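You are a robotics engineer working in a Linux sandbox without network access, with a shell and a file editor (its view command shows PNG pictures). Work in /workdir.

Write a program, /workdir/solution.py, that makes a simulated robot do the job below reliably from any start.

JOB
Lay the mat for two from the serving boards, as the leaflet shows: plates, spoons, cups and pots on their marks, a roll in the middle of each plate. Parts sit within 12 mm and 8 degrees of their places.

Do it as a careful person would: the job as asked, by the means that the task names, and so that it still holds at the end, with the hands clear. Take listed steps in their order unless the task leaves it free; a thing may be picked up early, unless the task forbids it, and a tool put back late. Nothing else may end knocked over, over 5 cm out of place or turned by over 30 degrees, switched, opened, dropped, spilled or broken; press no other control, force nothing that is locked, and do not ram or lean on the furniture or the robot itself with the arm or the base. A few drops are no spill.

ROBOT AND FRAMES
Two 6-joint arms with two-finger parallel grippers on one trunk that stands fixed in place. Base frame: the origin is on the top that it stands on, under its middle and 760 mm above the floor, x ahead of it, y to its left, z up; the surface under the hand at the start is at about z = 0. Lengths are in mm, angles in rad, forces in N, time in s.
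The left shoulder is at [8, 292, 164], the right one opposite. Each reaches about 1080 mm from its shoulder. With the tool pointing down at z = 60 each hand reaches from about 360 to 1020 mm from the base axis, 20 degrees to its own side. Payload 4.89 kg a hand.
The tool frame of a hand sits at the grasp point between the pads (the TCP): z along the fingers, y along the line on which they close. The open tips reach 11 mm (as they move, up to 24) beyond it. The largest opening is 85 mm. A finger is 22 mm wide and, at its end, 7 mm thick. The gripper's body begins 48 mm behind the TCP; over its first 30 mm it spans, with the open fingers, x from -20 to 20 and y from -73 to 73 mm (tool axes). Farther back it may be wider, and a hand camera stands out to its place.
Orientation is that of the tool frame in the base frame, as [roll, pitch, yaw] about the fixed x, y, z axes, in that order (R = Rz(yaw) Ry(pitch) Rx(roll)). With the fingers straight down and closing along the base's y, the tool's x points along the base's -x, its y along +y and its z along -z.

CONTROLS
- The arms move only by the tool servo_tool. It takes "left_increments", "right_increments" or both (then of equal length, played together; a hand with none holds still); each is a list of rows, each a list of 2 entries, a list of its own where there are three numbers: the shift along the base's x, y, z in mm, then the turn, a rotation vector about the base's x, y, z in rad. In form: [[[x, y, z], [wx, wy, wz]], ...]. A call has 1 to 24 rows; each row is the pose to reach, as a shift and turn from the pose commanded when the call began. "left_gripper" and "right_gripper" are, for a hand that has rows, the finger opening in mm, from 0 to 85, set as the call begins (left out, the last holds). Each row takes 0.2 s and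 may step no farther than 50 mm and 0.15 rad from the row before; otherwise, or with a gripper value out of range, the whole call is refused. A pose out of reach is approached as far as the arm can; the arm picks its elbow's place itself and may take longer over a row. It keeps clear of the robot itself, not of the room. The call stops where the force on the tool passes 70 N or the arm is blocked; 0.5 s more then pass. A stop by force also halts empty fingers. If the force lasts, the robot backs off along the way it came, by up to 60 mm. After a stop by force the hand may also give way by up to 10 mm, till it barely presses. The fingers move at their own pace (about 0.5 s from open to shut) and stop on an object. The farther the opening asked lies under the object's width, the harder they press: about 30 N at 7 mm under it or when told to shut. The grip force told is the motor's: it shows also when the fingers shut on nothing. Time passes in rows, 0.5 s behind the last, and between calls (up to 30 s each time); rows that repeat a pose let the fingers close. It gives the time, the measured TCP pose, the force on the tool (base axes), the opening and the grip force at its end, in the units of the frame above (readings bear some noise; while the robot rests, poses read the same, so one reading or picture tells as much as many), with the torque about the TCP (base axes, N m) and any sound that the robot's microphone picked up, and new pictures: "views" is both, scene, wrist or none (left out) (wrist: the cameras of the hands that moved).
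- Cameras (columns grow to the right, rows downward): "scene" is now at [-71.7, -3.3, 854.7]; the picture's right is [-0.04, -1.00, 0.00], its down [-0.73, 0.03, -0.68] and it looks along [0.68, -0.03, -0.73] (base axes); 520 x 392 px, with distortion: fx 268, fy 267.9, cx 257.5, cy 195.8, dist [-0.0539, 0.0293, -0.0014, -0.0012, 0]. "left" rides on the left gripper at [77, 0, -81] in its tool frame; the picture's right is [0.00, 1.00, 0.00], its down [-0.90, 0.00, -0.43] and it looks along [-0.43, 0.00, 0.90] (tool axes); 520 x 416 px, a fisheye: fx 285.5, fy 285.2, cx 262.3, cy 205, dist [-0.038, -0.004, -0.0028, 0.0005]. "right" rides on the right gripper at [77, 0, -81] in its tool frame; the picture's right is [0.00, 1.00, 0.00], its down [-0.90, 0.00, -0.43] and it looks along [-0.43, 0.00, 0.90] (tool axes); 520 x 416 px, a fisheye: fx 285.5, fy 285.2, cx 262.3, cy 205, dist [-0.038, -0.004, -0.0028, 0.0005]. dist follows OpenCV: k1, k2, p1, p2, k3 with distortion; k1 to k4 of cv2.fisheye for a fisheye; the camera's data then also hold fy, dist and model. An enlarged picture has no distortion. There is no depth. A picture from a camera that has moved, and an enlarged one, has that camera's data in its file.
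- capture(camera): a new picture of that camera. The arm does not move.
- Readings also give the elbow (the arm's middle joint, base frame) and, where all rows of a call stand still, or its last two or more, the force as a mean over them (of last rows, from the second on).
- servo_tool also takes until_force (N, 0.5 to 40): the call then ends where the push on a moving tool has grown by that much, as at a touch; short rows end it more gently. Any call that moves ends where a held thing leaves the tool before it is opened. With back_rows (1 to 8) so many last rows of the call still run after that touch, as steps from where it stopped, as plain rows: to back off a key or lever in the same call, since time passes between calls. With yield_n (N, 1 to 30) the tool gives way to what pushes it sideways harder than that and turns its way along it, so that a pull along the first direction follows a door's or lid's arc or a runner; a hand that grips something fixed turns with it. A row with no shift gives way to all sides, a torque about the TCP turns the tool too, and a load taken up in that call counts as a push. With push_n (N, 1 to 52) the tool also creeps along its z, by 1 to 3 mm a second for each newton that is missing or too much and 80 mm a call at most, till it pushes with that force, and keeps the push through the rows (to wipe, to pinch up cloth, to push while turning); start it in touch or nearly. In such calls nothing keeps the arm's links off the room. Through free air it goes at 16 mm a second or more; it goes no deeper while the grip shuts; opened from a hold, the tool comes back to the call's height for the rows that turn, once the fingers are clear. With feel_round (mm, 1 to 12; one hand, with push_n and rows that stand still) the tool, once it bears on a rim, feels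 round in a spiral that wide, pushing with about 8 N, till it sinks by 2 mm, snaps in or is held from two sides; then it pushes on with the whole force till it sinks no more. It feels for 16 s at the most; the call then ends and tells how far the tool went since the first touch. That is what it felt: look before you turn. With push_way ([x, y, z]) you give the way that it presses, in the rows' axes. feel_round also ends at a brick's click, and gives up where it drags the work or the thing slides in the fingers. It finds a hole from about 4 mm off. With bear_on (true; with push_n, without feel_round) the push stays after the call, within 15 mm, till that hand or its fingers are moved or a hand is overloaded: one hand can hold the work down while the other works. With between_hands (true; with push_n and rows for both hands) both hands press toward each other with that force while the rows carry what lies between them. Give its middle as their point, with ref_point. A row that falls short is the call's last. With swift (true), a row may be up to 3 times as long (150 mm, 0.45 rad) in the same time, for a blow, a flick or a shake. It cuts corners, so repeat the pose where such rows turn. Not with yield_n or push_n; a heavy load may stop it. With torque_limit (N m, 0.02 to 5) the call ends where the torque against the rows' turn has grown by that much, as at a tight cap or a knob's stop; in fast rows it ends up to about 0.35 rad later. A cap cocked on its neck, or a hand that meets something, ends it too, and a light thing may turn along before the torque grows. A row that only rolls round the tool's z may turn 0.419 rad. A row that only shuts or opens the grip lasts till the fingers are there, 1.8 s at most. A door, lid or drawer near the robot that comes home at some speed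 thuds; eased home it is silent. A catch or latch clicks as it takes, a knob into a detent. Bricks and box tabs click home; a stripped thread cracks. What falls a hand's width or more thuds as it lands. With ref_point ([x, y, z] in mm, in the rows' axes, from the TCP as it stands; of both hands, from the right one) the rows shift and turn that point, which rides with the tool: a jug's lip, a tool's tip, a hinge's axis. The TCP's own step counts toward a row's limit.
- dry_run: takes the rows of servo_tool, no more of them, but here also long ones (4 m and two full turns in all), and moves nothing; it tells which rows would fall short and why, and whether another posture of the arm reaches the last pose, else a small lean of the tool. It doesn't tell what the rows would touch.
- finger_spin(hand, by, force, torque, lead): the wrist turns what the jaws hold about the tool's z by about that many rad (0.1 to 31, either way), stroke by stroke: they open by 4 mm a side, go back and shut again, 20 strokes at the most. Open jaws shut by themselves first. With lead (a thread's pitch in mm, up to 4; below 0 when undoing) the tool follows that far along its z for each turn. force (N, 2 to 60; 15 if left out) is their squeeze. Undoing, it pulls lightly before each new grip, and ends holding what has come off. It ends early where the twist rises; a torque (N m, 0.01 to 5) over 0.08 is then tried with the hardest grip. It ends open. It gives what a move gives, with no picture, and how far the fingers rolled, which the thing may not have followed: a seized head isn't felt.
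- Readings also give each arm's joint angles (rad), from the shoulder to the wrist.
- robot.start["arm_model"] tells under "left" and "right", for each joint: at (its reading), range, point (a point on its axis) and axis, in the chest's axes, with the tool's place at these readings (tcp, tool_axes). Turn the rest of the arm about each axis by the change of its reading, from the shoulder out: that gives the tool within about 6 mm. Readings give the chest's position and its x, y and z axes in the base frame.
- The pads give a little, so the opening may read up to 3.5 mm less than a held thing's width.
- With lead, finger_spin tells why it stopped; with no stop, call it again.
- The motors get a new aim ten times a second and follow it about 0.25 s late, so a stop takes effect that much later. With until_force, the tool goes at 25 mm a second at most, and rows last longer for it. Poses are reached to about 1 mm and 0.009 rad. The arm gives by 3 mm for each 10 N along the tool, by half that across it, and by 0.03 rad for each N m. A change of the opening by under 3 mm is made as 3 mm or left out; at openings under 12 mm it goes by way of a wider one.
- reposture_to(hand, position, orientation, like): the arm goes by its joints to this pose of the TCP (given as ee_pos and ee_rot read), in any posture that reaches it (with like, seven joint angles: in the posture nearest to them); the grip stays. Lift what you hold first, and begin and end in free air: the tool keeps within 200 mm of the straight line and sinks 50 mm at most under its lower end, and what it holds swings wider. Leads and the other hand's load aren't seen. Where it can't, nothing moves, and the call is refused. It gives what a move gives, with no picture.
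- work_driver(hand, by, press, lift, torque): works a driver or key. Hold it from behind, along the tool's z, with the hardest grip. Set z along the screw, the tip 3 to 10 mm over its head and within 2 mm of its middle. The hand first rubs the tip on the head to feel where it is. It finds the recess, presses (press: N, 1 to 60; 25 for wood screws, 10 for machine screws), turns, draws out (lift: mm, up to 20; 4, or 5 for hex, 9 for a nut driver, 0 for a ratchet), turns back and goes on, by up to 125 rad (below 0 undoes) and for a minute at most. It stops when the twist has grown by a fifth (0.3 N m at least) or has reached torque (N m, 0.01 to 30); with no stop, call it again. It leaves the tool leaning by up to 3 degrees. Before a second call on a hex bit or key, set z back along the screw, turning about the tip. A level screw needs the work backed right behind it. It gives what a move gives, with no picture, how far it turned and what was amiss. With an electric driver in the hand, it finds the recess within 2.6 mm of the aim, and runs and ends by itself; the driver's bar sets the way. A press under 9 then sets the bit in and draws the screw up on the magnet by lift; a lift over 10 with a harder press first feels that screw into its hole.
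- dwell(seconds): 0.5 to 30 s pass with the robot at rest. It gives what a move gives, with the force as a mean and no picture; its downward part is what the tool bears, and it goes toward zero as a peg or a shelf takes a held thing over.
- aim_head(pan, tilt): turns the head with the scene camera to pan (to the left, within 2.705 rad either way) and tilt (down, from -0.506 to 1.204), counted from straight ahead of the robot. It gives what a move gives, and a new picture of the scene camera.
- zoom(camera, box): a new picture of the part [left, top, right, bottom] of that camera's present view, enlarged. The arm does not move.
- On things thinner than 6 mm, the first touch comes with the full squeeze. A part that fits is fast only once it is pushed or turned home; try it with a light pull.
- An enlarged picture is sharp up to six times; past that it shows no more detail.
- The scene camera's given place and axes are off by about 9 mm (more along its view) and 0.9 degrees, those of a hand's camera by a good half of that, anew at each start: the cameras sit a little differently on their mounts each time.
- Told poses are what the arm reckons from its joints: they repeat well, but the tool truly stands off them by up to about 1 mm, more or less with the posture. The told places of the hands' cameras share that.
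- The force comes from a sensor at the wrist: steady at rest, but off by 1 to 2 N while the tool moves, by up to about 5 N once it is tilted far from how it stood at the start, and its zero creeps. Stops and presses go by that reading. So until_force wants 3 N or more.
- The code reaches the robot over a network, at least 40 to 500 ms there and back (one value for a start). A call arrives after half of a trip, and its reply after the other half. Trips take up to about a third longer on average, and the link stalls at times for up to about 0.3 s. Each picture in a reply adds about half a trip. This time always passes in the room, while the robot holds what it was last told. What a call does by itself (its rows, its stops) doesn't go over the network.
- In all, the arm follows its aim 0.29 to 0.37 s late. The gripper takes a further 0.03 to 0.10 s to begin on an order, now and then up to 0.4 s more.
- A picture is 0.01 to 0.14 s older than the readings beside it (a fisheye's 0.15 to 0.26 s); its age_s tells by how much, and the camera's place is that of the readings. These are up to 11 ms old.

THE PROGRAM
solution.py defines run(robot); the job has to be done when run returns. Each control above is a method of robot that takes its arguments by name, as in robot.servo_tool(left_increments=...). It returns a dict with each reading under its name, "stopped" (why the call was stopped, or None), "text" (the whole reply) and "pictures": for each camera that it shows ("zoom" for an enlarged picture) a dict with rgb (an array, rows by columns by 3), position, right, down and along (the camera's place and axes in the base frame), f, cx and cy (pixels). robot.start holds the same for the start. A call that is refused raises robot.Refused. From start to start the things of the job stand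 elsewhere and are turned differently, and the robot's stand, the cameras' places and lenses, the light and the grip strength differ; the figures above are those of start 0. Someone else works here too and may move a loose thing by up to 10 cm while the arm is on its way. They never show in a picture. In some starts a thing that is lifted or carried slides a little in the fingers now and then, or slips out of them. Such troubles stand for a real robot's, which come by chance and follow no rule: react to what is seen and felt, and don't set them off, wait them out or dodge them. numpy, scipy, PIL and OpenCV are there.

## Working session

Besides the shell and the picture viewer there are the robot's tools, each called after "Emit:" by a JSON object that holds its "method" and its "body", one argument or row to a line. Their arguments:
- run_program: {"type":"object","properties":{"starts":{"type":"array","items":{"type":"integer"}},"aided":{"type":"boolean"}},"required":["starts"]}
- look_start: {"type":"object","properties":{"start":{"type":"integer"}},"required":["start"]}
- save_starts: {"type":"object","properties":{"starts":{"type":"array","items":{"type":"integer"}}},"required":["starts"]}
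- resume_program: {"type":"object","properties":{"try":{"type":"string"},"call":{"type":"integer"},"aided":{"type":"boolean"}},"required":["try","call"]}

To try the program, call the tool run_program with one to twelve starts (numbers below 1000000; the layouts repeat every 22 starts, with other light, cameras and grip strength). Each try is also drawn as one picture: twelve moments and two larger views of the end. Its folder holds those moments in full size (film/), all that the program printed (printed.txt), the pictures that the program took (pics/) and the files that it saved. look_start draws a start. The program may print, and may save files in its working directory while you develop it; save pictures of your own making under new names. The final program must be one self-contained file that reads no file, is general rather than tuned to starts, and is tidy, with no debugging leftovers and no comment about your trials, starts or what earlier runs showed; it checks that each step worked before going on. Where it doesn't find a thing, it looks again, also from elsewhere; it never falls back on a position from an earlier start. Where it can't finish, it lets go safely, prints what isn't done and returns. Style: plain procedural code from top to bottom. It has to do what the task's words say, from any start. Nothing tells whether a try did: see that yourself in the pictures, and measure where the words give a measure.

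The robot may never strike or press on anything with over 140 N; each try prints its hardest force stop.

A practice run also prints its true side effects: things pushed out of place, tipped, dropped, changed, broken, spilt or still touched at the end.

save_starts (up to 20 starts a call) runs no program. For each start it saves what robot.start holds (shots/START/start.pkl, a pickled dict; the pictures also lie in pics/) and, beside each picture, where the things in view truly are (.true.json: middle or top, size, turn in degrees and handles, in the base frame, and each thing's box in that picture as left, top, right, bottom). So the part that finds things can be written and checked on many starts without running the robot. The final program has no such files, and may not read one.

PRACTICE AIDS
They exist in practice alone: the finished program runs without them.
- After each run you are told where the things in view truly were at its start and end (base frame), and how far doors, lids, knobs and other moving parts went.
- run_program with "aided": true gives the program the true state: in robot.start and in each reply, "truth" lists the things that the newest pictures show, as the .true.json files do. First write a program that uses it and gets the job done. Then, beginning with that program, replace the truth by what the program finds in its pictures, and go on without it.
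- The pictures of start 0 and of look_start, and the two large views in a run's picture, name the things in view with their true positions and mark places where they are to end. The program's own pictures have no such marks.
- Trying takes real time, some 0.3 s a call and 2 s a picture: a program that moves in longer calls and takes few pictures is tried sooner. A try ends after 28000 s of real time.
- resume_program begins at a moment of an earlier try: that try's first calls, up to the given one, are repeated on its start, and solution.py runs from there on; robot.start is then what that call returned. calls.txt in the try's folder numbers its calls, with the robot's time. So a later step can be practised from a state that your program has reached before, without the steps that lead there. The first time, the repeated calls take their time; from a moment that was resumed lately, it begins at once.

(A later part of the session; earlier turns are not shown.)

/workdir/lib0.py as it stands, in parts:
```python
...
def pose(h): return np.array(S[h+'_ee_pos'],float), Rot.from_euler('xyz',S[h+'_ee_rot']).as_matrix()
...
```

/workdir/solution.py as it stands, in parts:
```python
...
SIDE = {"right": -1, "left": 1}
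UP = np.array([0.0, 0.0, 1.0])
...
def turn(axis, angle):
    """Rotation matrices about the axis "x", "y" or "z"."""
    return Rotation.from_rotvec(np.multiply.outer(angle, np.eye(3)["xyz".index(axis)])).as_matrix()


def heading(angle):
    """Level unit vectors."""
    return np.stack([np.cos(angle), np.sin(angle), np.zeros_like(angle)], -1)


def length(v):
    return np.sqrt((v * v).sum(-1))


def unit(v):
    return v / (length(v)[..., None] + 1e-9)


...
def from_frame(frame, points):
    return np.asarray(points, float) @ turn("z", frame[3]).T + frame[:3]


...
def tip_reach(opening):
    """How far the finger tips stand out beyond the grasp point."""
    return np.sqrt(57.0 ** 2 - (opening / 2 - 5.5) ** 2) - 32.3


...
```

```bash
cd /workdir && cat t3.py && cat lib0.py | head -120 && cat showd.py && cat summ.txt | head -80
```

```text
from lib0 import *
import glob
from scipy.optimize import least_squares
from scipy.ndimage import map_coordinates, gaussian_filter
np.set_printoptions(precision=2,suppress=True,linewidth=200)
run=glob.glob('runs/008_*')[0]
L=lambda n: pickle.load(open(f'{run}/p{n}.pkl','rb'))
pics=[L(n) for n in (1,2,4,5,8,10,11)]
def corr(p,c):
    A=np.array([p['right'],p['down'],p['along']]).T
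    B=A@Rot.from_rotvec(c[3:6]/1000).as_matrix(); q=dict(p); q['position']=p['position']+A@c[:3]
    q['right'],q['down'],q['along']=B.T; return q
# x,y,rx,ry
g0=np.array([[27,-182,118,118],[27,-182,71,71],[27,119,118,118],[27,119,71,71],[-109,-37,32,32],[-109,265,32,32],[-119,39,23,23],[-118,-280,23,23],[-20,-36,30,22],[-20,265,30,22]],float)
def model(g,e):
    P=[];Nn=[]
    for x,y,a,b in g:
        t=np.linspace(0,2*np.pi,60,endpoint=False); P.append(np.c_[x+a*np.cos(t),y+b*np.sin(t)]); Nn.append(np.c_[np.cos(t),np.sin(t)])
    t=np.linspace(-1,1,60)
    for s in (-1,1):
        P.append(np.c_[t*0+s*e[0],t*290]);Nn.append(np.c_[t*0+1,t*0]); P.append(np.c_[t*140,t*0+s*e[1]]);Nn.append(np.c_[t*0,t*0+1])
    P=np.vstack(P)+[760,-140]; return np.c_[P,np.full(len(P),4.)],np.c_[np.vstack(Nn),np.zeros(len(P))]
x=np.r_[np.zeros(6),g0.ravel(),146,306]
for it,rng in enumerate((14,14,8,5,4,3,3)):
    obs=[]
    P,Nn=model(x[6:46].reshape(-1,4),x[46:])
    for p in pics:
        q=corr(p,x[:6]); im=gaussian_filter(p['rgb'][...,1].astype(float),1.0); s=np.arange(-rng-4,rng+4.01,.25)
        Q=P[:,None]+s[None,:,None]*Nn[:,None]; uv=project(q,Q.reshape(-1,3)); v=map_coordinates(im,uv[:,::-1].T,order=1,cval=np.nan).reshape(len(P),-1)
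        r=v[:,16:-16]-np.maximum(v[:,:-32],v[:,32:]); ok=~np.isnan(r).any(1); r=np.nan_to_num(r); k=v[:,16:-16].copy(); k[r<0.7*r.max(1,keepdims=True)]=0; k=np.nan_to_num(k).argmax(1); ok&=r.max(1)>20
        obs.append((np.where(ok)[0],uv.reshape(len(P),-1,2)[np.arange(len(P)),k+16][ok]))
    def res(y):
        if it<3: y=np.r_[y[:6],x[6:]]
        P,Nn=model(y[6:46].reshape(-1,4),y[46:]); o=[]
        for p,(i,uv) in zip(pics,obs):
            q=corr(p,y[:6]); d=np.c_[(uv[:,0]-q['cx'])/q['f'],(uv[:,1]-q['cy'])/q['f'],np.ones(len(uv))]@np.array([q['right'],q['down'],q['along']])
            W=q['position']+d*((4-q['position'][2])/d[:,2])[:,None]; o.append(((W-P[i])*Nn[i]).sum(1))
        return np.concatenate(o)
    s=least_squares(res,x,loss='cauchy',f_scale=0.7); x=s.x if it>=3 else np.r_[s.x[:6],x[6:]]
    print(x[:6],np.median(abs(s.fun)),len(s.fun))
print(x[6:46].reshape(-1,4),x[46:])
pickle.dump(x[:6],open('v/c8.pkl','wb'))
def ortho(pic,o,a,b,na,nb):
    A,B=np.meshgrid(np.arange(na),np.arange(nb)); P=np.array(o)+A[...,None]*np.array(a)+B[...,None]*np.array(b)
    uv=project(pic,P.reshape(-1,3)).reshape(nb,na,2).astype(np.float32)
    return cv2.remap(pic['rgb'],uv[...,0],uv[...,1],cv2.INTER_LINEAR)[:,:,::-1].copy()
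im=ortho(corr(L(1),x[:6]),[580,-490,4],[0,1,0],[1,0,0],700,360)
print('handle',im[:,350-36,1][300:320], im[250,305:325,1])
print('edge',im[20:40,300,1])
cv2.imwrite('v/a.png',np.hstack([ortho(corr(L(n),x[:6]),[400,-490,z],[0,1.5,0],[1.5,0,0],480,240) for n,z in ((6,287),(9,287),(9,0))]))
import numpy as np, cv2, pickle
from scipy.spatial.transform import Rotation as Rot
DOWN=np.diag([-1.,1,-1])
def Rz(a): return Rot.from_rotvec([0,0,a]).as_matrix()
def Ry(a): return Rot.from_rotvec([0,a,0]).as_matrix()
def Rx(a): return Rot.from_rotvec([a,0,0]).as_matrix()
S={}
def upd(r):
    S.update(r); return r
def pose(h): return np.array(S[h+'_ee_pos'],float), Rot.from_euler('xyz',S[h+'_ee_rot']).as_matrix()
def move(robot,h,p=None,R=None,grip=None,step=45,astep=0.14,turn=None,**kw):
    p0,R0=pose(h)
    d=np.zeros(3) if p is None else np.array(p,float)-p0
    w=np.zeros(3) if R is None else Rot.from_matrix(R@R0.T).as_rotvec()
    if turn is not None: w=np.array(turn,float)
    n=max(1,int(np.ceil(max(np.linalg.norm(d)/step,np.linalg.norm(w)/astep))))
    k=0
    while k<n:
        m=min(24,n-k)
        rows=[[list(map(float,d*(i+1)/n)),list(map(float,w*(i+1)/n))] for i in range(m)]
        a={h+'_increments':rows}
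        if grip is not None: a[h+'_gripper']=grip
        r=upd(robot.servo_tool(**a,**kw))
        k+=m
        if r['stopped']: print('STOP',h,r['stopped']); break
    return r
def save(name,pic):
    pickle.dump(pic,open(name+'.pkl','wb'))
J=[0,1,3,4,5,6]
def fkm(AM,h,q):
    m=AM[h]; R=np.eye(3); t=np.zeros(3)
    for j,a in zip(J,q):
        p=R@np.array(m['point'][j])+t; ax=R@np.array(m['axis'][j]); ax/=np.linalg.norm(ax)
        Q=Rot.from_rotvec(ax*(a-m['at'][j])).as_matrix()
        R=Q@R; t=Q@(t-p)+p
    return R@np.array(m['tcp'])+t+[0,0,164.1], R@np.array(m['tool_axes']).T
def jmove(robot,h,q,n=20):
    q0=np.array(S[h+'_joint angles'])[J]; p0,R0=pose(h); rows=[]
    for i in range(n):
        p,R=fkm(S['arm_model'],h,q0+(np.array(q)-q0)*(i+1)/n)
        rows.append([list(map(float,p-p0)),list(map(float,Rot.from_matrix(R@R0.T).as_rotvec()))])
    return upd(robot.servo_tool(**{h+'_increments':rows}))
def project(pic,P):
    d=(np.atleast_2d(P)-pic['position'])@np.array([pic['right'],pic['down'],pic['along']]).T
    if pic.get('model')=='fisheye':
        r=np.hypot(d[:,0],d[:,1])+1e-9; t=np.arctan2(r,d[:,2]); k=pic['dist']
        s=t*(1+k[0]*t**2+k[1]*t**4+k[2]*t**6+k[3]*t**8)/r
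        return np.c_[pic['f']*s*d[:,0]+pic['cx'],pic['fy']*s*d[:,1]+pic['cy']]
    x,y=d[:,0]/d[:,2],d[:,1]/d[:,2]
    if pic.get('model')=='radial':
        k=pic['dist']; r2=x*x+y*y; s=1+k[0]*r2+k[1]*r2*r2
        x,y=x*s+2*k[2]*x*y+k[3]*(r2+2*x*x),y*s+k[2]*(r2+2*y*y)+2*k[3]*x*y
    return np.c_[pic['f']*x+pic['cx'],pic.get('fy',pic['f'])*y+pic['cy']]
N=[0]
def cap(robot,c):
    p=robot.capture(camera=c)['pictures'][c]; p['tcp']=pose(c) if c!='scene' else None; save(f'p{N[0]}',p); N[0]+=1; return p
def zm(robot,c,pic,P,half):
    u,v=project(pic,P)[0]; H,W=pic['rgb'].shape[:2]
    b=[int(max(0,u-half)),int(max(0,v-half)),int(min(W,u+half)),int(min(H,v+half))]
    p=robot.zoom(camera=c,box=b)['pictures']['zoom']; p['tcp']=pic['tcp']; save(f'p{N[0]}',p); N[0]+=1; return p
def toolR(az,tilt,roll=0.):
    """tool leaning by tilt, its tip pointing toward azimuth az; roll 0: camera below/behind"""
    return Rz(az)@Ry(-tilt)@DOWN@Rz(roll)
def truth(robot,name,near,cam='scene'):
    r=robot.capture(camera=cam)
    t=[t for t in r['truth'] if t['name']==name] if isinstance(r['truth'],list) else [t for t in r['truth']['things'] if t['name']==name]
    if not t: return None
    t=min(t,key=lambda t:np.hypot(t['centre'][0]-near[0],t['centre'][1]-near[1]))
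    return {k:t[k] for k in ('centre','yaw','tilt','foot_top_z')}
def st(h): return [S[h+'_ee_pos'],S[h+'_width'],S[h+'_finger_force'],S[h+'_force'],S[h+'_wrist_torque']]
SIDE={'left':1,'right':-1}
def ikc(hand,pos,rot):
    m=np.array([1,SIDE[hand],1.]); pos=np.atleast_2d(pos)*m; rot=rot.reshape(-1,3,3)
    tx=rot[:,:,0]*m; tz=rot[:,:,2]*m; up=np.array([0,0,1.])
    c=pos-242*tz-[60,420,164]; r=np.hypot(c[:,0],c[:,1])
    q1=-np.arctan2(c[:,1],c[:,0])-np.arcsin(np.clip(134/r,-1,1))
    u=np.c_[np.cos(q1),-np.sin(q1),0*q1]; n=np.c_[np.sin(q1),np.cos(q1),0*q1]
    q5=np.arccos(np.clip(-(tz*n).sum(1),-1,1)); phi=np.arctan2(-(tz*u).sum(1),-tz[:,2])
    w=np.cos(phi)[:,None]*u-np.sin(phi)[:,None]*up
    a=(c*u).sum(1)-100*np.cos(phi); b=c[:,2]+100*np.sin(phi); d=np.hypot(a,b)
    q3=np.arccos(np.clip((d*d-425**2-392**2)/(2*425*392),-1,1))
    q2=np.arctan2(a,b)-np.arctan2(392*np.sin(q3),425+392*np.cos(q3))
    q6=np.arctan2((np.cross(-w,tx)*-tz).sum(1),(-w*tx).sum(1))
    return np.c_[q1,q2,q3,q2+q3-phi,q5,q6]
def ext(w): return np.sqrt(57**2-(w/2-5.5)**2)-32.3
def jgo(robot,h,p,R,**kw):
    q=ikc(h,p,R)[0]; print('q',q.round(2)); jmove(robot,h,q,24); return move(robot,h,p,R,**kw)
def jmove(robot,h,q,n=20):
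    q0=np.array(S[h+'_joint angles'])[J]
    n=max(4,int(np.abs(np.array(q)-q0).sum()/0.1))
    for k in range(0,n,16):
        p0,R0=pose(h); rows=[]
        for i in range(k,min(n,k+16)):
            p,R=fkm(S['arm_model'],h,q0+(np.array(q)-q0)*(i+1)/n)
            rows.append([list(map(float,p-p0)),list(map(float,Rot.from_matrix(R@R0.T).as_rotvec()))])
        r=upd(robot.servo_tool(**{h+'_increments':rows},swift=True))
    return r
import pickle,cv2,numpy as np,sys,glob
run=sorted(glob.glob(f'runs/{sys.argv[1]}_*'))[0]; sz=310
pics,tr=pickle.load(open(run+'/data.pkl','rb')); ims=[]
for n,p in enumerate(pics):
    im=p['rgb'][:,:,::-1]
    s=sz/max(im.shape[:2]); im=cv2.resize(im,None,fx=s,fy=s,interpolation=cv2.INTER_AREA)
    o=np.zeros((sz,sz,3),np.uint8); o[:im.shape[0],:im.shape[1]]=im[:sz,:sz]; cv2.putText(o,str(n),(4,18),0,0.6,(0,255,255),2); ims.append(o)
cv2.imwrite('v/a.png',np.vstack([np.hstack(ims[i:i+5]) for i in range(0,len(ims),5)]))
print(pics[4]['rgb'].shape,pics[4]['f'])
===  0 [555.6, 73.7, 314.3] [541.7, -473.1, 238.8] [-0.037, 0.822] [-71.7  -3.3 854.7] [0.0, -0.0, 164.1]
   bag of rolls [253, 80, 30] [] None None None
   bag of snacks [296, -96, 32] [] None None None
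   bread roll [845, -485, 28] [71, 54, 41] -180.0 0 [8.0, 49.0]
   bread roll [870, 400, 28] [71, 54, 41] 180.0 0 [8.0, 49.0]
   dinner plate [638, 477, 22] [230, 230, 27] 178.0 0 [8.0, 35.0]
   dinner plate [666, -550, 22] [230, 230, 27] 90.0 0 [8.0, 35.0]
   left serving board [716, -516, 4] [300, 340, 8] 90.0 0 [0.0, 8.0]
   printed table mat [760, -40, 2] [620, 300, 4] 90.0 0 [0.0, 4.0]
   red cloth [408, -651, 13] [] None None None
   salt pot [817, -645, 45] [36, 36, 74] 102.0 0 [8.0, 82.0]
   steel cup [854, -560, 44] [56, 55, 72] 164.0 0 [8.0, 80.0]
   steel cup [883, 263, 42] [56, 55, 72] -164.0 7 [2.0, 82.0]
   table laying leaflet [535, -40, 143] [420, 145, 287] 90.0 0 [0.0, 287.0]
   table spoon [642, -387, 16] [174, 40, 17] -7.0 0 [7.0, 25.0]
   table spoon [720, 305, 16] [174, 40, 17] 180.0 0 [7.0, 25.0]
   toothpick pot [798, 410, 45] [36, 36, 74] 174.0 0 [8.0, 82.0]
===  2 [641.5, 92.0, 281.9] [484.3, -370.0, 258.1] [-0.021, 0.646] [-62.9  -2.  871. ] [0.1, 0.1, 164.0]
   bread roll [870, 400, 28] [71, 54, 41] -180.0 0 [8.0, 49.0]
   bread roll [881, -511, 26] [71, 54, 41] 97.0 21 [-5.0, 57.0]
   dinner plate [650, -559, 22] [230, 230, 27] 89.0 0 [8.0, 35.0]
   dinner plate [690, 463, 22] [230, 230, 27] 90.0 0 [8.0, 35.0]
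   left serving board [701, -527, 4] [300, 340, 8] 89.0 0 [0.0, 8.0]
   lid [249, -226, 11] [22, 22, 18] -44.0 89 [-5.0, 27.0]
   printed table mat [760, -40, 2] [620, 300, 4] 90.0 0 [0.0, 4.0]
   red cloth [408, -651, 13] [] None None None
   salt pot [796, -398, 45] [36, 36, 74] 110.0 0 [8.0, 82.0]
   steel cup [810, -650, 44] [56, 55, 72] -2.0 0 [8.0, 80.0]
   steel cup [886, 298, 44] [56, 55, 72] 113.0 0 [8.0, 80.0]
   table laying leaflet [535, -40, 143] [420, 145, 287] 90.0 0 [0.0, 287.0]
   table spoon [688, -343, 11] [174, 40, 17] -4.0 0 [2.0, 20.0]
   table spoon [722, 278, 14] [174, 40, 17] 9.0 1 [4.0, 24.0]
   toothpick pot [852, 465, 45] [36, 36, 74] -64.0 0 [8.0, 82.0]
   toothpick tube [263, -211, 11] [21, 21, 50] -44.0 89 [-4.0, 26.0]
===  5 [573.9, 170.6, 335.2] [561.9, -315.4, 310.0] [0.017, 0.703] [-65.4   1.7 865.6] [0.2, -0.0, 163.9]
   bag of snacks [296, -96, 32] [] None None None
   bread roll [882, -514, 28] [71, 54, 41] -70.0 0 [8.0, 49.0]
   bread roll [894, 413, 28] [71, 54, 41] 138.0 0 [8.0, 49.0]
   dinner plate [646, -544, 22] [230, 230, 27] -87.0 0 [8.0, 35.0]
   dinner plate [669, 461, 22] [230, 230, 27] 3.0 0 [8.0, 35.0]
   left serving board [725, -510, 4] [300, 340, 8] 90.0 0 [0.0, 8.0]
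   lid [249, -226, 11] [22, 22, 18] -44.0 89 [-5.0, 27.0]
   printed table mat [760, -40, 2] [620, 300, 4] 90.0 0 [0.0, 4.0]
   salt pot [847, -606, 45] [36, 36, 74] -81.0 0 [8.0, 82.0]
   steel cup [829, -376, 44] [56, 55, 72] -138.0 0 [8.0, 80.0]
   steel cup [894, 267, 43] [56, 55, 72] 179.0 8 [3.0, 82.0]
   table laying leaflet [535, -40, 143] [420, 145, 287] 90.0 0 [0.0, 287.0]
   table spoon [691, -337, 14] [174, 40, 17] -41.0 1 [4.0, 24.0]
   table spoon [720, 305, 16] [174, 40, 17] 180.0 0 [7.0, 25.0]
   toothpick pot [862, 534, 45] [36, 36, 74] -93.0 0 [8.0, 82.0]
   toothpick tube [263, -211, 11] [21, 21, 50] -44.0 89 [-4.0, 26.0]
===  6 [553.8, 89.1, 291.2] [674.0, -388.6, 254.2] [-0.136, 0.846] [-74.  -11.7 852.6] [0.1, -0.1, 164.1]
   bag of rolls [253, 80, 30] [] None None None
   bag of snacks [296, -96, 32] [] None None None
   bread roll [855, -480, 28] [71, 54, 41] 180.0 0 [8.0, 49.0]
   bread roll [889, 369, 28] [71, 54, 41] -140.0 0 [8.0, 49.0]
   dinner plate [675, -543, 22] [230, 230, 27] 90.0 0 [8.0, 35.0]
   dinner plate [690, 463, 22] [230, 230, 27] 90.0 0 [8.0, 35.0]
   left serving board [725, -510, 4] [300, 340, 8] 90.0 0 [0.0, 8.0]
   pot holder [292, 287, 9] [] None None None
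   printed table mat [760, -40, 2] [620, 300, 4] 90.0 0 [0.0, 4.0]
   salt pot [892, -584, 45] [36, 36, 74] 75.0 0 [8.0, 82.0]
   steel cup [847, 272, 43] [56, 55, 72] 77.0 12 [1.0, 85.0]
   steel cup [877, -349, 43] [56, 55, 72] -83.0 9 [2.0, 84.0]
   table laying leaflet [535, -40, 143] [420, 145, 287] 90.0 0 [0.0, 287.0]
   table spoon [618, 274, 13] [174, 40, 17] 14.0 3 [0.0, 25.0]
   table spoon [705, -385, 16] [174, 40, 17] 180.0 0 [7.0, 25.0]
   toothpick pot [876, 555, 45] [36, 36, 74] 65.0 0 [8.0, 82.0]
===  7 [640.0, 99.0, 262.3] [624.7, -376.5, 317.1] [-0.162, 1.007] [-83.2 -12.5 837.1] [0.1, 0.1, 164.0]
   bread roll [855, -480, 28] [71, 54, 41] 180.0 0 [8.0, 49.0]
   bread roll [919, 434, 27] [71, 54, 41] 13.0 16 [-4.0, 57.0]
   dinner plate [675, -543, 22] [230, 230, 27] 90.0 0 [8.0, 35.0]
   dinner plate [690, 463, 22] [230, 230, 27] 90.0 0 [8.0, 35.0]
   left serving board [725, -510, 4] [300, 340, 8] 90.0 0 [0.0, 8.0]
   printed table mat [760, -40, 2] [620, 300, 4] 90.0 0 [0.0, 4.0]
   right serving board [740, 430, 4] [300, 340, 8] 90.0 0 [0.0, 8.0]
   salt pot [850, -546, 45] [36, 36, 74] 175.0 0 [8.0, 82.0]
   steel cup [883, -368, 44] [56, 55, 72] -157.0 0 [8.0, 80.0]
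   steel cup [906, 308, 44] [56, 55, 72] -113.0 0 [8.0, 80.0]
   table laying leaflet [535, -40, 143] [420, 145, 287] 90.0 0 [0.0, 287.0]
```

```bash
cd /workdir && python showd.py 014 && ls runs | tail -20 && ls shots && python - <<'E'
import pickle,glob
for r in sorted(glob.glob('runs/01[34]_*')):
    try: pics,tr=pickle.load(open(r+'/data.pkl','rb'))
    except Exception as e: print(r,e); continue
    print(r,len(pics),[(t['name'].split()[-1][:4],[round(c) for c in t['centre']],t.get('yaw'),t.get('tilt')) for t in tr if any(k in t['name'] for k in ('cup','pot','spoon','roll','plate'))])
E
```

```text
(520, 520, 3) 414.5
004_start2
005_start0
006_start12
007_start12
008_start8
009_start12
010_start12
011_start12
012_start12
013_start10
013_start17
014_start24
014_start27
014_start29
014_start32
014_start33
014_start39
014_start42
014_start43
0
10
11
12
13
14
15
16
17
18
19
2
20
21
22
26
5
6
7
8
9
runs/013_start10 20 [('plat', [645, -608, 22], 88.0, 0), ('spoo', [761, -380, 14], -82.0, 1), ('cup', [894, -366, 44], 80.0, 0), ('roll', [855, -480, 28], 180.0, 0), ('pot', [876, -600, 45], 116.0, 0), ('plat', [620, 458, 22], 0.0, 0), ('spoo', [720, 305, 16], 180.0, 0), ('cup', [582, 225, 25], 156.0, 86), ('roll', [806, 505, 28], -27.0, 0), ('pot', [787, 407, 45], -88.0, 0), ('spoo', [426, -875, 8], 90.0, 0), ('roll', [253, 80, 30], None, None), ('hold', [292, 287, 9], None, None)]
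runs/013_start17 20 [('plat', [675, -543, 22], 90.0, 0), ('spoo', [667, -387, 16], -4.0, 0), ('cup', [879, -352, 43], -176.0, 10), ('roll', [855, -480, 28], 180.0, 0), ('pot', [892, -557, 45], -155.0, 0), ('plat', [690, 463, 22], 90.0, 0), ('spoo', [660, 267, 10], 1.0, 2), ('cup', [907, 323, 44], 152.0, 0), ('roll', [870, 400, 28], 180.0, 0), ('pot', [833, 632, 18], 3.0, 90), ('spoo', [425, -875, 8], 90.0, 0)]
runs/014_start24 20 [('plat', [650, -559, 22], 89.0, 0), ('spoo', [688, -343, 11], -4.0, 0), ('cup', [810, -650, 44], -2.0, 0), ('roll', [881, -511, 26], 97.0, 21), ('pot', [796, -398, 45], 110.0, 0), ('plat', [690, 463, 22], 90.0, 0), ('spoo', [722, 278, 14], 9.0, 1), ('cup', [886, 298, 44], 113.0, 0), ('roll', [870, 400, 28], 180.0, 0), ('pot', [852, 465, 45], -64.0, 0), ('roll', [253, 80, 30], None, None), ('spoo', [425, -875, 8], 90.0, 0)]
runs/014_start27 20 [('plat', [646, -544, 22], -87.0, 0), ('spoo', [691, -337, 14], -40.0, 1), ('cup', [829, -376, 44], -138.0, 0), ('roll', [882, -514, 28], -70.0, 0), ('pot', [847, -606, 45], -81.0, 0), ('plat', [669, 461, 22], 3.0, 0), ('spoo', [720, 305, 16], 180.0, 0), ('cup', [894, 267, 43], 179.0, 8), ('roll', [894, 413, 28], 138.0, 0), ('pot', [862, 534, 45], -93.0, 0), ('spoo', [426, -875, 8], 90.0, 0)]
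runs/014_start29 20 [('plat', [675, -543, 22], 90.0, 0), ('spoo', [724, -324, 14], -68.0, 1), ('cup', [883, -368, 44], -157.0, 0), ('roll', [855, -480, 28], 180.0, 0), ('pot', [850, -546, 45], 175.0, 0), ('plat', [690, 463, 22], 90.0, 0), ('spoo', [720, 305, 16], 180.0, 0), ('cup', [906, 308, 44], -113.0, 0), ('roll', [919, 434, 27], 13.0, 16), ('pot', [860, 515, 45], 53.0, 0), ('hold', [292, 287, 9], None, None)]
runs/014_start32 20 [('plat', [645, -608, 22], 88.0, 0), ('spoo', [761, -380, 14], -82.0, 1), ('cup', [894, -366, 44], 80.0, 0), ('roll', [855, -480, 28], 180.0, 0), ('pot', [876, -600, 45], 116.0, 0), ('plat', [620, 458, 22], 0.0, 0), ('spoo', [720, 305, 16], 180.0, 0), ('cup', [582, 225, 25], 156.0, 86), ('roll', [806, 505, 28], -27.0, 0), ('pot', [787, 407, 45], -88.0, 0), ('roll', [253, 80, 30], None, None)]
runs/014_start33 20 [('plat', [665, -663, 22], 170.0, 0), ('spoo', [643, -482, 16], -1.0, 0), ('cup', [883, -481, 44], 2.0, 0), ('roll', [884, -596, 28], -159.0, 0), ('pot', [799, -489, 45], -106.0, 0), ('plat', [690, 363, 22], 90.0, 0), ('spoo', [702, 142, 14], 114.0, 1), ('cup', [872, 198, 44], 174.0, 0), ('roll', [903, 301, 28], -11.0, 0), ('pot', [801, 182, 45], 166.0, 0)]
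runs/014_start39 20 [('plat', [675, -543, 22], 90.0, 0), ('spoo', [667, -387, 16], -4.0, 0), ('cup', [879, -352, 43], -176.0, 10), ('roll', [855, -480, 28], 180.0, 0), ('pot', [892, -557, 45], -155.0, 0), ('plat', [690, 463, 22], 90.0, 0), ('spoo', [660, 267, 10], 1.0, 2), ('cup', [907, 323, 44], 152.0, 0), ('roll', [870, 400, 28], 180.0, 0), ('pot', [833, 632, 18], 3.0, 90), ('roll', [253, 80, 30], None, None), ('hold', [292, 287, 9], None, None)]
runs/014_start42 20 [('plat', [675, -493, 22], 90.0, 0), ('spoo', [705, -335, 16], 180.0, 0), ('cup', [855, -345, 44], 90.0, 0), ('roll', [860, -582, 28], 153.0, 0), ('pot', [873, -418, 45], 126.0, 0), ('plat', [589, 510, 22], -94.0, 0), ('spoo', [768, 411, 16], -90.0, 0), ('cup', [836, 392, 44], -165.0, 0), ('roll', [816, 619, 28], -109.0, 0), ('pot', [907, 601, 45], 28.0, 0), ('roll', [253, 130, 30], None, None), ('hold', [292, 337, 9], None, None), ('spoo', [426, -825, 8], 90.0, 0)]
runs/014_start43 20 [('plat', [713, -583, 22], 82.0, 0), ('spoo', [736, -327, 14], -82.0, 1), ('cup', [852, -362, 44], -39.0, 0), ('roll', [906, -473, 26], 92.0, 20), ('pot', [883, -564, 45], -10.0, 0), ('plat', [690, 463, 22], 90.0, 0), ('spoo', [720, 305, 16], 180.0, 0), ('cup', [883, 294, 44], -13.0, 0), ('roll', [897, 392, 28], -3.0, 0), ('pot', [853, 536, 45], -125.0, 0), ('roll', [253, 80, 30], None, None), ('hold', [292, 287, 9], None, None)]
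```

View /workdir/v/a.png

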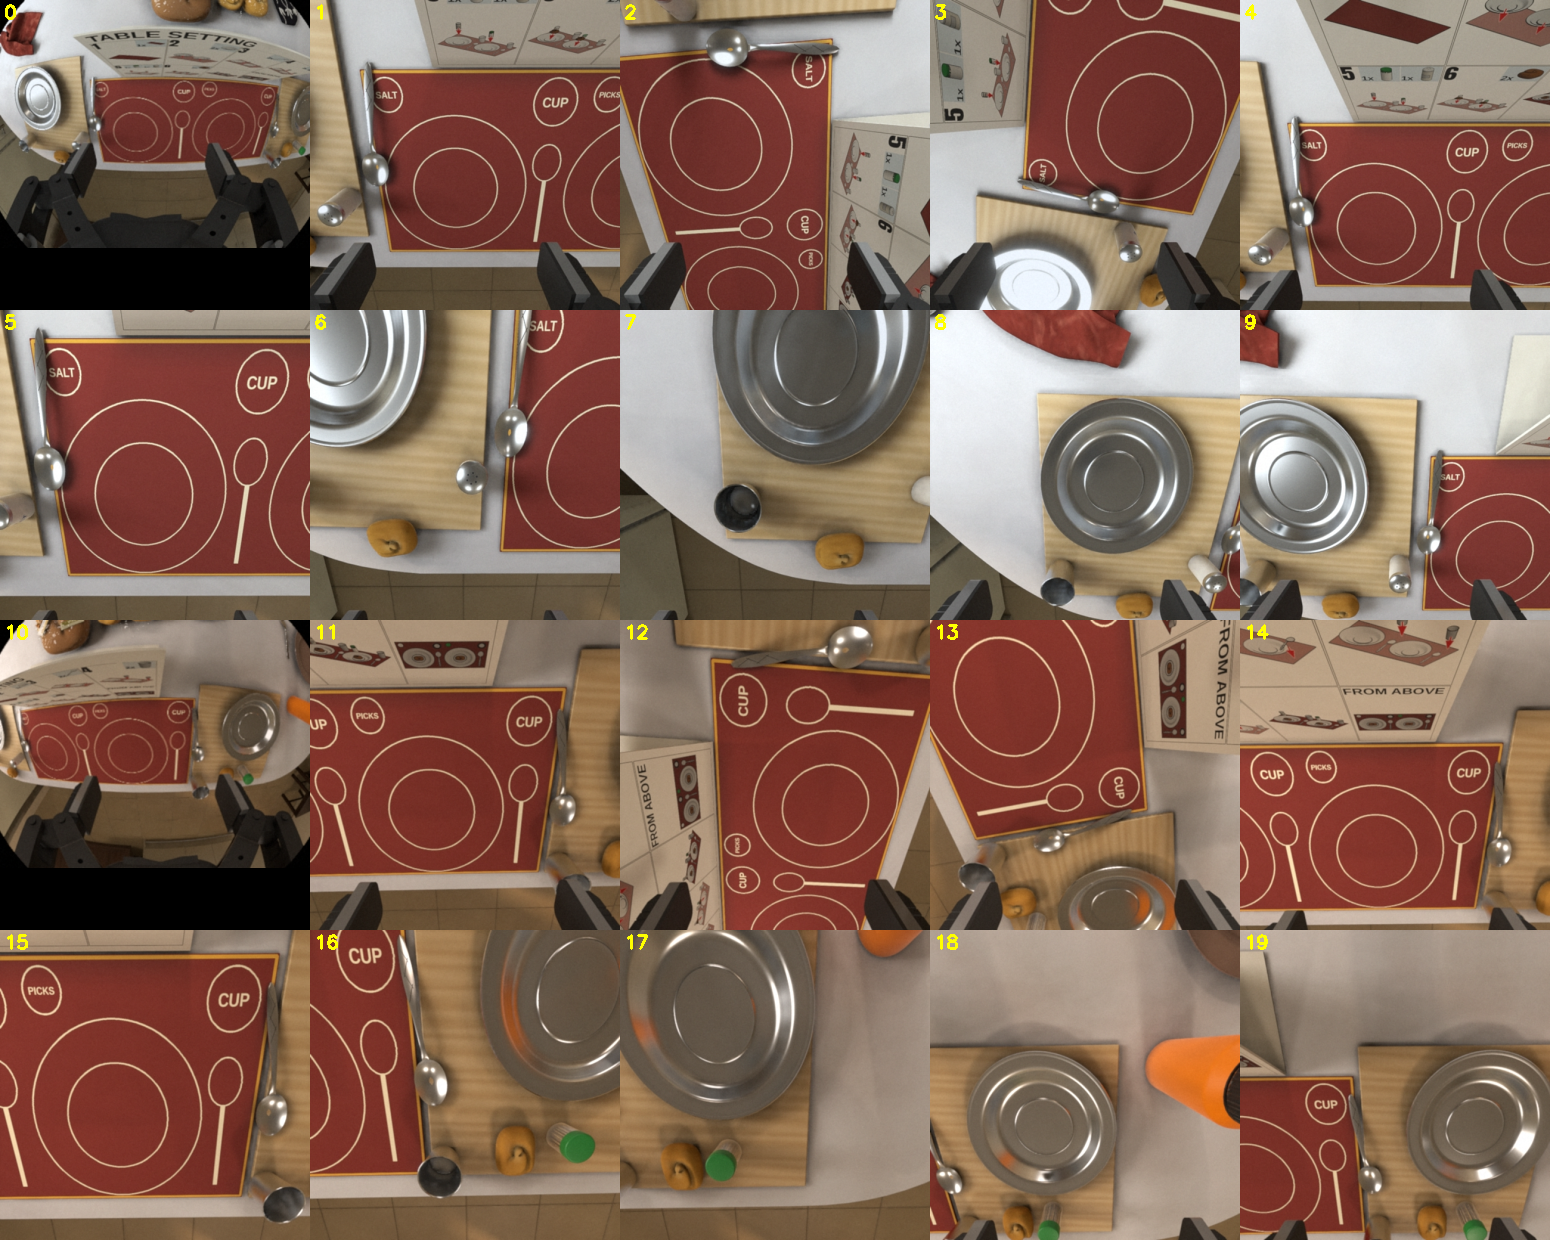

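View /workdir/start0/pics/000_scene.png

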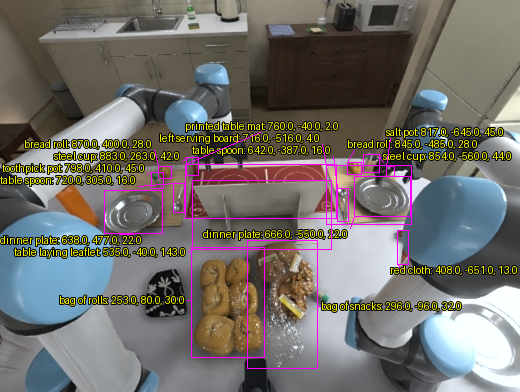

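```bash
cd /workdir && mkdir -p dev && cat > src/b_views.py <<'E'


# ---------------------------------------------------------------- pictures

def make_view(picture, pose, opening, eye):
    """A picture with its corrected camera, colours and edge directions.

    `eye` holds the camera's correction and its white balance; `pose` and `opening` are the hand's.
    """
    view = SimpleNamespace(
        told=(np.array(picture["position"], float), np.array([picture[k] for k in ("right", "down", "along")])),
        focal=np.array([picture["f"], picture.get("fy", picture["f"])]),
        middle=np.array([picture["cx"], picture["cy"]]),
        fisheye=picture["dist"] if picture.get("model") == "fisheye" else None)
    correct(view, eye.correction)
    logs = np.log(cv2.GaussianBlur(picture["rgb"].astype(np.float32), (0, 0), 1.0) + 12)
    view.light = logs[..., 1]
    view.tint = np.dstack([logs[..., 0] - logs[..., 1], logs[..., 1] - logs[..., 2]]) - eye.white
    view.free = np.zeros(view.light.shape, np.float32)
    view.free[3:-3, 3:-3] = 1
    for ball in hand_balls(opening):
        centre = pose[0] + pose[1] @ ball[:3]
        if ball[2] > -60:
            size = view.focal[0] * (ball[3] + 5) / ((centre - view.place) @ view.axes[2])
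            cv2.circle(view.free, project(view, centre).astype(int).tolist(), int(size), 0, -1)
    across, down = cv2.Sobel(logs, -1, 1, 0) / 8, cv2.Sobel(logs, -1, 0, 1) / 8
    view.slopes = np.dstack([(across ** 2 - down ** 2).sum(2), (2 * across * down).sum(2),
                             (across ** 2 + down ** 2).sum(2)])
    return view


def correct(view, correction):
    """Shift (mm) and turn (mrad) the told camera in its own axes."""
    view.place = view.told[0] + correction[:3] @ view.told[1]
    view.axes = Rotation.from_rotvec(correction[3:] / 1000).as_matrix().T @ view.told[1]


def project(view, points):
    local = (points - view.place) @ view.axes.T
    flat = local[..., :2] / np.maximum(local[..., 2:], 1e-3)
    if view.fisheye is not None:
        radius = length(flat)[..., None] + 1e-9
        angle = np.arctan(radius)
        flat = flat / radius * angle * np.polyval([*view.fisheye[::-1], 1], angle ** 2)
    return np.clip(flat * view.focal + view.middle, -9999, 9999)


def sample(image, pixels):
    """The image's values at pixel positions; zero outside."""
    grid = pixels.reshape(-1, pixels.shape[-2], 2).astype(np.float32)
    return cv2.remap(image, grid, None, cv2.INTER_LINEAR).reshape(pixels.shape[:-1] + image.shape[2:])


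def level_grid(low, high, cell, height):
    xs, ys = np.meshgrid(np.arange(low[0], high[0], cell), np.arange(low[1], high[1], cell), indexing="ij")
    return np.dstack([xs, ys, np.full(xs.shape, float(height))])
E
cat > src/c_mat.py <<'E'


# ---------------------------------------------------------------- the mat

MAT_HALF = np.array([150.0, 310.0])
MAT_TOP = 4.0
# The print, from the mat's middle: ovals as (x, y, half length, half width).
PRINTED_OVALS = [(25.5, -182, 117, 117), (25.5, -182, 70, 70), (25.5, 118, 117, 117), (25.5, 118, 70, 70),
                 (-108.7, -36.4, 31, 31), (-108.7, 264, 31, 31), (-118.7, 39.6, 22, 22), (-118.6, -277.3, 22, 22),
                 (-20.5, -36.3, 29.2, 21.9), (-20.5, 264.2, 29.2, 21.9)]


def printed_lines():
    """Points on the mat's printed lines and the directions across them."""
    points, across = [], []
    for x, y, a, b in PRINTED_OVALS:
        ring = heading(np.linspace(0, 2 * np.pi, 48, endpoint=False))
        points.append(ring * [a, b, 0] + [x, y, 0])
        across.append(ring)
    for axis, side in product((0, 1), (-1, 1)):
        out, along = np.eye(3)[axis], np.eye(3)[1 - axis]
        points.append(side * (MAT_HALF[axis] - 2.5) * out + np.linspace(-0.93, 0.93, 48)[:, None] * along * MAT_HALF[1 - axis])
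        across.append(np.tile(out, (48, 1)))
    return np.concatenate(points), np.concatenate(across)


def spot_mat(views):
    """The rough frame of the mat, as the best fitting red rectangle, or None."""
    grid = level_grid((300, -800), (1250, 800), 5, MAT_TOP)
    red = np.zeros(grid.shape[:2], np.float32)
    for view in views:
        pixels = project(view, grid)
        tint = sample(view.tint, pixels)
        red += sample(view.free, pixels) * np.where((tint[..., 0] > 0.45) & (tint[..., 1] < 0.4), 1, -0.6) / len(views)
    patch = level_grid((-375, -375), (376, 376), 5, 0)
    best, frame = 0.1, None
    for yaw in np.arange(-0.6, 0.61, 0.03):
        beyond = (np.abs(patch @ turn("z", yaw))[..., :2] - MAT_HALF).max(2)
        shape = (beyond < 0) - 2.0 * ((beyond > 0) & (beyond < 25))
        match = cv2.filter2D(red, -1, shape / (beyond < 0).sum(), borderType=cv2.BORDER_CONSTANT)
        if match.max() > best:
            best, frame = match.max(), np.r_[grid.reshape(-1, 3)[match.argmax()], yaw]
    return frame


def fit_print(views, frame, correction=None):
    """Fit the mat's frame, and the camera's correction if one is given, to the printed lines.

    Gives both, and the share of the lines in view that were found where the fit puts them.
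    """
    points, across = printed_lines()
    values = np.r_[frame[[0, 1, 3]], [] if correction is None else correction]

    def pixels_of(values, shifts):
        mat = np.array([values[0], values[1], MAT_TOP, values[2]])
        for view in views:
            if correction is not None:
                correct(view, values[3:])
            yield project(view, from_frame(mat, points[:, None] + shifts[:, None] * across[:, None]))

    def misfits(values):
        parts = [((pixels[rows, 0] - seen) * normal).sum(1)
                 for pixels, (rows, seen, normal) in zip(pixels_of(values, np.zeros(1)), found)]
        return np.concatenate(parts + [values[3:] / 10])

    for reach in (18, 14, 9, 5, 3, 3):
        found, in_view = [], 0
        for view, pixels in zip(views, pixels_of(values, np.arange(-reach - 4, reach + 4.1, 0.25))):
            light, clear = sample(view.light, pixels), sample(view.free, pixels).min(1) > 0.99
            ridge = light[:, 16:-16] - np.maximum(light[:, :-32], light[:, 32:])
            peak = np.where(ridge >= 0.7 * ridge.max(1, keepdims=True), light[:, 16:-16], 0).argmax(1) + 16
            rows = np.flatnonzero(clear & (ridge.max(1) > 0.15))
            step = pixels[rows, -1] - pixels[rows, 0]
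            along = project(view, from_frame(np.array([values[0], values[1], MAT_TOP, values[2]]),
                                             points[rows] + np.cross(UP, across[rows]))) - pixels[rows, pixels.shape[1] // 2]
            found.append((rows, pixels[rows, peak[rows]], unit(along[:, ::-1] * [1, -1])))
            in_view += clear.sum()
        fit = least_squares(misfits, values, loss="cauchy", f_scale=reach / 4, x_scale="jac")
        values = fit.x
    share = (np.abs(misfits(values)) < 1.5).sum() / max(in_view, 200)
    return np.array([values[0], values[1], MAT_TOP, values[2]]), values[3:], share
E
cat > src/d_hand.py <<'E'


def hand_balls(opening):
    """Balls (x, y, z, radius) that cover the hand, in the tool frame."""
    tip, half = tip_reach(opening), opening / 2
    knuckle = 63 + 14 * opening / 85
    balls = []
    for side in (-1, 1):
        for x in (-7, 0, 7):
            balls += [(x, side * (half + 3.5), tip - back, 4) for back in (4, 10, 16)]
        for x in (-4.5, 4.5):
            balls += [(x, side * (half + 7), tip - back, 7.5) for back in (23, 33)]
        for x in (-6, 6):
            balls += [(x, side * (half + 16), tip - 50, 14), (x, side * (half + knuckle) / 2, tip - 70, 15),
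                      (x, side * (knuckle - 14), tip - 92, 15)]
        balls += [(0, side * 20, -70, 22), (-44, side * 8, -105, 24), (82, side * 8, -102, 24)]
    balls += [(50, 0, -110, 20)] + [(0, 0, -back, 42) for back in (112, 145, 180, 215, 250, 285)]
    return np.array(balls)
E
cat > dev/mk.py <<'E'
import glob,sys
def build(extra=()):
    return ''.join(open(f).read() for f in sorted(glob.glob('/workdir/src/*.py'))+list(extra))
if __name__=='__main__':
    open('/workdir/solution.py','w').write(build(sys.argv[1:]))
E
cat > dev/t_cal.py <<'E'
import sys,pickle,glob,time; sys.path.insert(0,'/workdir/dev')
from mk import build
exec(compile(build(),'sol','exec'))
np.set_printoptions(precision=2,suppress=True,linewidth=200)
out={}
for r in sorted(glob.glob('/workdir/runs/01[34]_*')):
    pics,tr=pickle.load(open(r+'/data.pkl','rb'))
    for h,ps in (('right',pics[:10]),('left',pics[10:])):
        t0=time.time()
        eye=SimpleNamespace(correction=np.zeros(6),white=np.zeros(2,np.float32))
        vs=[make_view(p,p['tcp'],85,eye) for p in ps]
        f=spot_mat(vs[:1]); t1=time.time()
        m,c,s=fit_print(vs[1:4],f,np.zeros(6))
        eye.correction=c
        for v in vs: correct(v,c)
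        m2,_,s2=fit_print(vs[4:],m)
        def tint(x,y,z):
            g=from_frame(m,level_grid((x[0],y[0]),(x[1],y[1]),4,z)); o=[]
            for v in vs[1:]:
                p=project(v,g); o.append(sample(v.tint,p)[sample(v.free,p)>.9])
            return np.median(np.vstack(o),0)
        s_=SIDE[h]
        print(r[-7:],h[0],f[[0,1,3]],m[:2],round(m[3],4),c,round(s,2),m2[:2]-m[:2],round(s2,2),'red',tint((-100,100),(-250,250),0),'tab',tint((-280,-200),sorted((s_*240,s_*330)),0),round(t1-t0,1),round(time.time()-t1,1))
        out[r,h]=(m,c,tint((-280,-200),sorted((s_*240,s_*330)),0),tint((-100,100),(-250,250),0))
pickle.dump(out,open('/workdir/dev/cal.pkl','wb'))
E
python dev/t_cal.py
```

```text
start10 r [765.   -40.     0.03] [760.07 -40.26] 0.0088 [-1.14 -4.04  0.19  2.21  1.35 -6.97] 0.88 [-0.06 -0.08] 0.81 red [0.78 0.11] tab [0.08 0.01] 0.5 0.5
start10 l [745.   -45.    -0.03] [762.37 -40.19] 0.0069 [ -1.35   5.68  -2.62  -7.17   4.75 -12.83] 0.81 [ 0.67 -0.47] 0.88 red [0.76 0.12] tab [0.08 0.05] 0.5 0.4
start17 r [760.   -40.    -0.03] [758.93 -39.67] 0.0099 [-3.61 -0.23 -8.4   2.38 -3.   -2.22] 0.88 [ 0. -0.] 0.8 red [0.71 0.09] tab [-0.   -0.01] 0.3 0.4
start17 l [760.   -40.    -0.03] [759.19 -40.91] -0.004 [-6.06 -3.04 -1.55  0.01  4.45 -1.66] 0.84 [-0.18  0.18] 0.84 red [0.7  0.08] tab [0.02 0.03] 0.3 0.4
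start24 r [755.   -55.    -0.03] [761.93 -38.12] 0.0003 [ 5.41  6.35 -4.72  1.56 -0.88  1.09] 0.78 [ 0.06 -0.07] 0.73 red [0.71 0.1 ] tab [-0.01 -0.  ] 0.3 0.4
start24 l [765. -45.   0.] [762.07 -40.07] 0.0073 [-1.99 -1.08 -0.05 -6.88  6.49  7.8 ] 0.91 [-0.47 -0.27] 0.77 red [0.79 0.17] tab [0.11 0.11] 0.3 0.4
start27 r [755.   -35.     0.03] [760.11 -37.53] 0.0001 [  1.48  -2.82  -2.06 -11.12   0.73   2.42] 0.87 [-0.25  0.05] 0.8 red [0.81 0.14] tab [0.09 0.05] 0.3 0.4
start27 l [750.   -20.    -0.03] [759.88 -38.86] -0.0022 [-5.62  3.24 -5.45 -3.71 -0.26 -2.28] 0.93 [-0.15  0.02] 0.91 red [0.76 0.13] tab [0.06 0.06] 0.3 0.4
start29 r [750.   -55.     0.03] [761.17 -41.06] -0.0026 [-1.3   0.07 -7.65 -1.97 -0.74 13.04] 0.9 [-0.18  0.23] 0.88 red [0.72 0.05] tab [ 0.01 -0.05] 0.3 0.4
start29 l [750.   -30.    -0.03] [759.78 -42.12] -0.0048 [ -1.86   0.85 -11.25  -8.15   1.4    6.  ] 0.94 [-0.1  -0.02] 0.92 red [0.75 0.07] tab [ 0.05 -0.01] 0.3 0.4
start32 r [755.   -50.    -0.03] [760.46 -40.77] -0.0053 [-0.54  0.9  -2.37 -1.38  4.37 -3.14] 0.92 [-0.17 -0.05] 0.9 red [0.75 0.09] tab [0.03 0.01] 0.3 0.4
start32 l [755.   -45.    -0.03] [760.22 -40.51] 0.0024 [ 3.08  0.41 -6.87 -3.64  3.7  -3.2 ] 0.94 [-0.18 -0.03] 0.92 red [0.77 0.1 ] tab [0.09 0.06] 0.4 0.4
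start33 r [ 755. -135.    0.] [ 760.5  -139.44] -0.0017 [-1.39  6.81 12.21  7.9  -5.39  7.02] 0.9 [-0.06 -0.11] 0.86 red [0.77 0.1 ] tab [0.06 0.01] 0.3 0.4
start33 l [ 760.   -150.     -0.03] [ 762.91 -138.43] 0.0134 [ 4.75  0.82  0.88  2.7  11.88 -9.47] 0.89 [-0.35  0.09] 0.69 red [0.73 0.07] tab [0.06 0.01] 0.3 0.4
start39 r [755.   -35.     0.03] [759.74 -40.95] 0.0021 [-1.74 -0.12  3.61 -6.46 -8.47  1.41] 0.9 [-0.09  0.02] 0.87 red [0.8  0.16] tab [0.1  0.08] 0.3 0.4
start39 l [755. -45.   0.] [761.56 -40.5 ] 0.0069 [-1.08  4.5  -0.9   2.02  5.82  0.01] 0.88 [-0.27 -0.35] 0.79 red [0.83 0.18] tab [0.14 0.1 ] 0.3 0.4
start42 r [760.   0.   0.] [760.23  10.44] -0.0048 [ 1.87 -0.69  2.83  5.36  7.48  3.05] 0.91 [0.   0.06] 0.89 red [0.83 0.17] tab [0.1  0.08] 0.3 0.4
start42 l [755.     0.    -0.03] [758.99  10.79] 0.0001 [ 4.68 -0.44  3.01 -9.45  5.61 -1.45] 0.94 [ 0.21 -0.2 ] 0.91 red [0.78 0.16] tab [0.08 0.09] 0.3 0.4
start43 r [765. -50.   0.] [760.7  -39.39] 0.0028 [ 6.25 -3.32 10.3   1.85 13.34 -8.64] 0.9 [-0.01 -0.16] 0.86 red [0.74 0.11] tab [0.03 0.01] 0.3 0.4
start43 l [760. -45.   0.] [761.44 -41.04] -0.0019 [-1.57  0.14 16.41 -2.57  2.23  7.8 ] 0.95 [0.11 0.02] 0.92 red [0.72 0.08] tab [0.03 0.01] 0.3 0.4
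```

```bash
cd /workdir && sed -i 's/m,c,s=fit_print(vs\[1:4\],f,np.zeros(6))/m,c,s=fit_print(vs[1:4],f,np.zeros(6)); m,c,s=fit_print(vs[1:],m,c)/' dev/t_cal.py && python dev/t_cal.py | cut -c1-150
```

```text
start10 r [765.   -40.     0.03] [761.94 -40.86] -0.0008 [-0.79 -3.51  0.22  3.33 -2.56  1.91] 0.88 [0.01 0.02] 0.88 red [0.78 0.11] tab [0.08 0.01] 0
start10 l [745.   -45.    -0.03] [761.17 -40.64] 0.0002 [-1.6   5.85 -2.57 -6.48  3.16 -5.82] 0.84 [ 0.18 -0.05] 0.88 red [0.76 0.12] tab [0.08 0.05] 
start17 r [760.   -40.    -0.03] [761.   -40.34] -0.0006 [-3.16 -0.08 -8.44  2.7  -7.36  7.46] 0.87 [0.07 0.01] 0.87 red [0.71 0.09] tab [-0.   -0.01]
start17 l [760.   -40.    -0.03] [759.67 -40.68] -0.0015 [-6.1  -3.08 -1.39 -0.    5.32 -4.29] 0.84 [-0.04  0.05] 0.84 red [0.7  0.08] tab [0.02 0.03]
start24 r [755.   -55.    -0.03] [761.86 -38.11] 0.0006 [ 5.19  6.2  -4.91  1.13 -0.18  0.91] 0.76 [ 0.02 -0.03] 0.73 red [0.71 0.1 ] tab [-0.01 -0.  
start24 l [765. -45.   0.] [760.36 -40.64] -0.0012 [-1.47 -1.81  0.06 -8.56  2.61 15.33] 0.89 [-0.1  -0.01] 0.88 red [0.79 0.17] tab [0.11 0.11] 0.3 0
start27 r [755.   -35.     0.03] [759.79 -37.43] 0.0012 [  1.41  -3.45  -2.18 -12.81   1.33   1.36] 0.84 [-0.08  0.  ] 0.8 red [0.81 0.14] tab [0.09 0
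start27 l [750.   -20.    -0.03] [760.15 -38.81] -0.0007 [-5.24  2.97 -5.31 -4.37 -0.65 -4.17] 0.92 [-0.06 -0.02] 0.91 red [0.76 0.13] tab [0.06 0.06]
start29 r [750.   -55.     0.03] [760.84 -40.89] -0.0009 [-1.87 -0.07 -7.56 -2.37  0.95 11.99] 0.89 [-0.07  0.07] 0.88 red [0.72 0.05] tab [ 0.01 -0.0
start29 l [750.   -30.    -0.03] [760.27 -41.96] -0.0019 [ -2.43   1.08 -11.23  -7.77   3.6    3.98] 0.93 [-0.08 -0.04] 0.92 red [0.75 0.07] tab [ 0.0
start32 r [755.   -50.    -0.03] [759.76 -40.57] -0.0019 [-0.8   0.69 -2.39 -1.83  6.17 -5.95] 0.91 [-0.06 -0.05] 0.9 red [0.75 0.09] tab [0.03 0.01] 
start32 l [755.   -45.    -0.03] [759.61 -40.67] -0.0008 [ 3.11  0.24 -6.67 -3.88  2.63 -0.56] 0.93 [-0.05  0.04] 0.92 red [0.77 0.1 ] tab [0.09 0.06]
start33 r [ 755. -135.    0.] [ 760.45 -139.45] -0.0016 [-1.75  6.9  12.29  8.16 -4.43  7.29] 0.88 [-0.03 -0.04] 0.86 red [0.77 0.1 ] tab [0.06 0.01] 
start33 l [ 760.   -150.     -0.03] [ 760.63 -139.17] 0.0017 [5.6  0.64 0.97 2.27 6.01 0.97] 0.86 [-0.04  0.09] 0.84 red [0.73 0.07] tab [0.06 0.01] 0
start39 r [755.   -35.     0.03] [760.08 -41.03] 0.0 [-2.06  0.2   3.75 -5.73 -8.36  3.45] 0.89 [-0.06  0.03] 0.87 red [0.8  0.16] tab [0.1  0.08] 0.3
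start39 l [755. -45.   0.] [760.14 -41.02] -0.0004 [-1.03  4.56 -0.94  2.13  3.44  6.87] 0.86 [-0.09 -0.05] 0.85 red [0.83 0.18] tab [0.14 0.11] 0.3 0
start42 r [760.   0.   0.] [759.58  10.64] -0.0012 [ 1.62 -0.72  2.76  5.37  9.15  0.06] 0.9 [ 0.01 -0.02] 0.89 red [0.83 0.17] tab [0.1  0.08] 0.3 0.
start42 l [755.     0.    -0.03] [758.95  10.7 ] -0.0005 [ 4.89 -0.5   3.32 -9.26  5.03 -0.92] 0.93 [ 0.12 -0.06] 0.92 red [0.78 0.16] tab [0.08 0.09]
start43 r [765. -50.   0.] [761.07 -39.53] 0.0007 [ 5.99 -3.01 10.51  2.66 13.36 -6.5 ] 0.88 [-0.   -0.02] 0.86 red [0.74 0.11] tab [0.03 0.01] 0.4 0.
start43 l [760. -45.   0.] [761.73 -40.94] -0.0006 [-2.03 -0.03 16.53 -2.81  3.8   6.92] 0.94 [0.07 0.  ] 0.92 red [0.72 0.08] tab [0.03 0.01] 0.3 0.9
```

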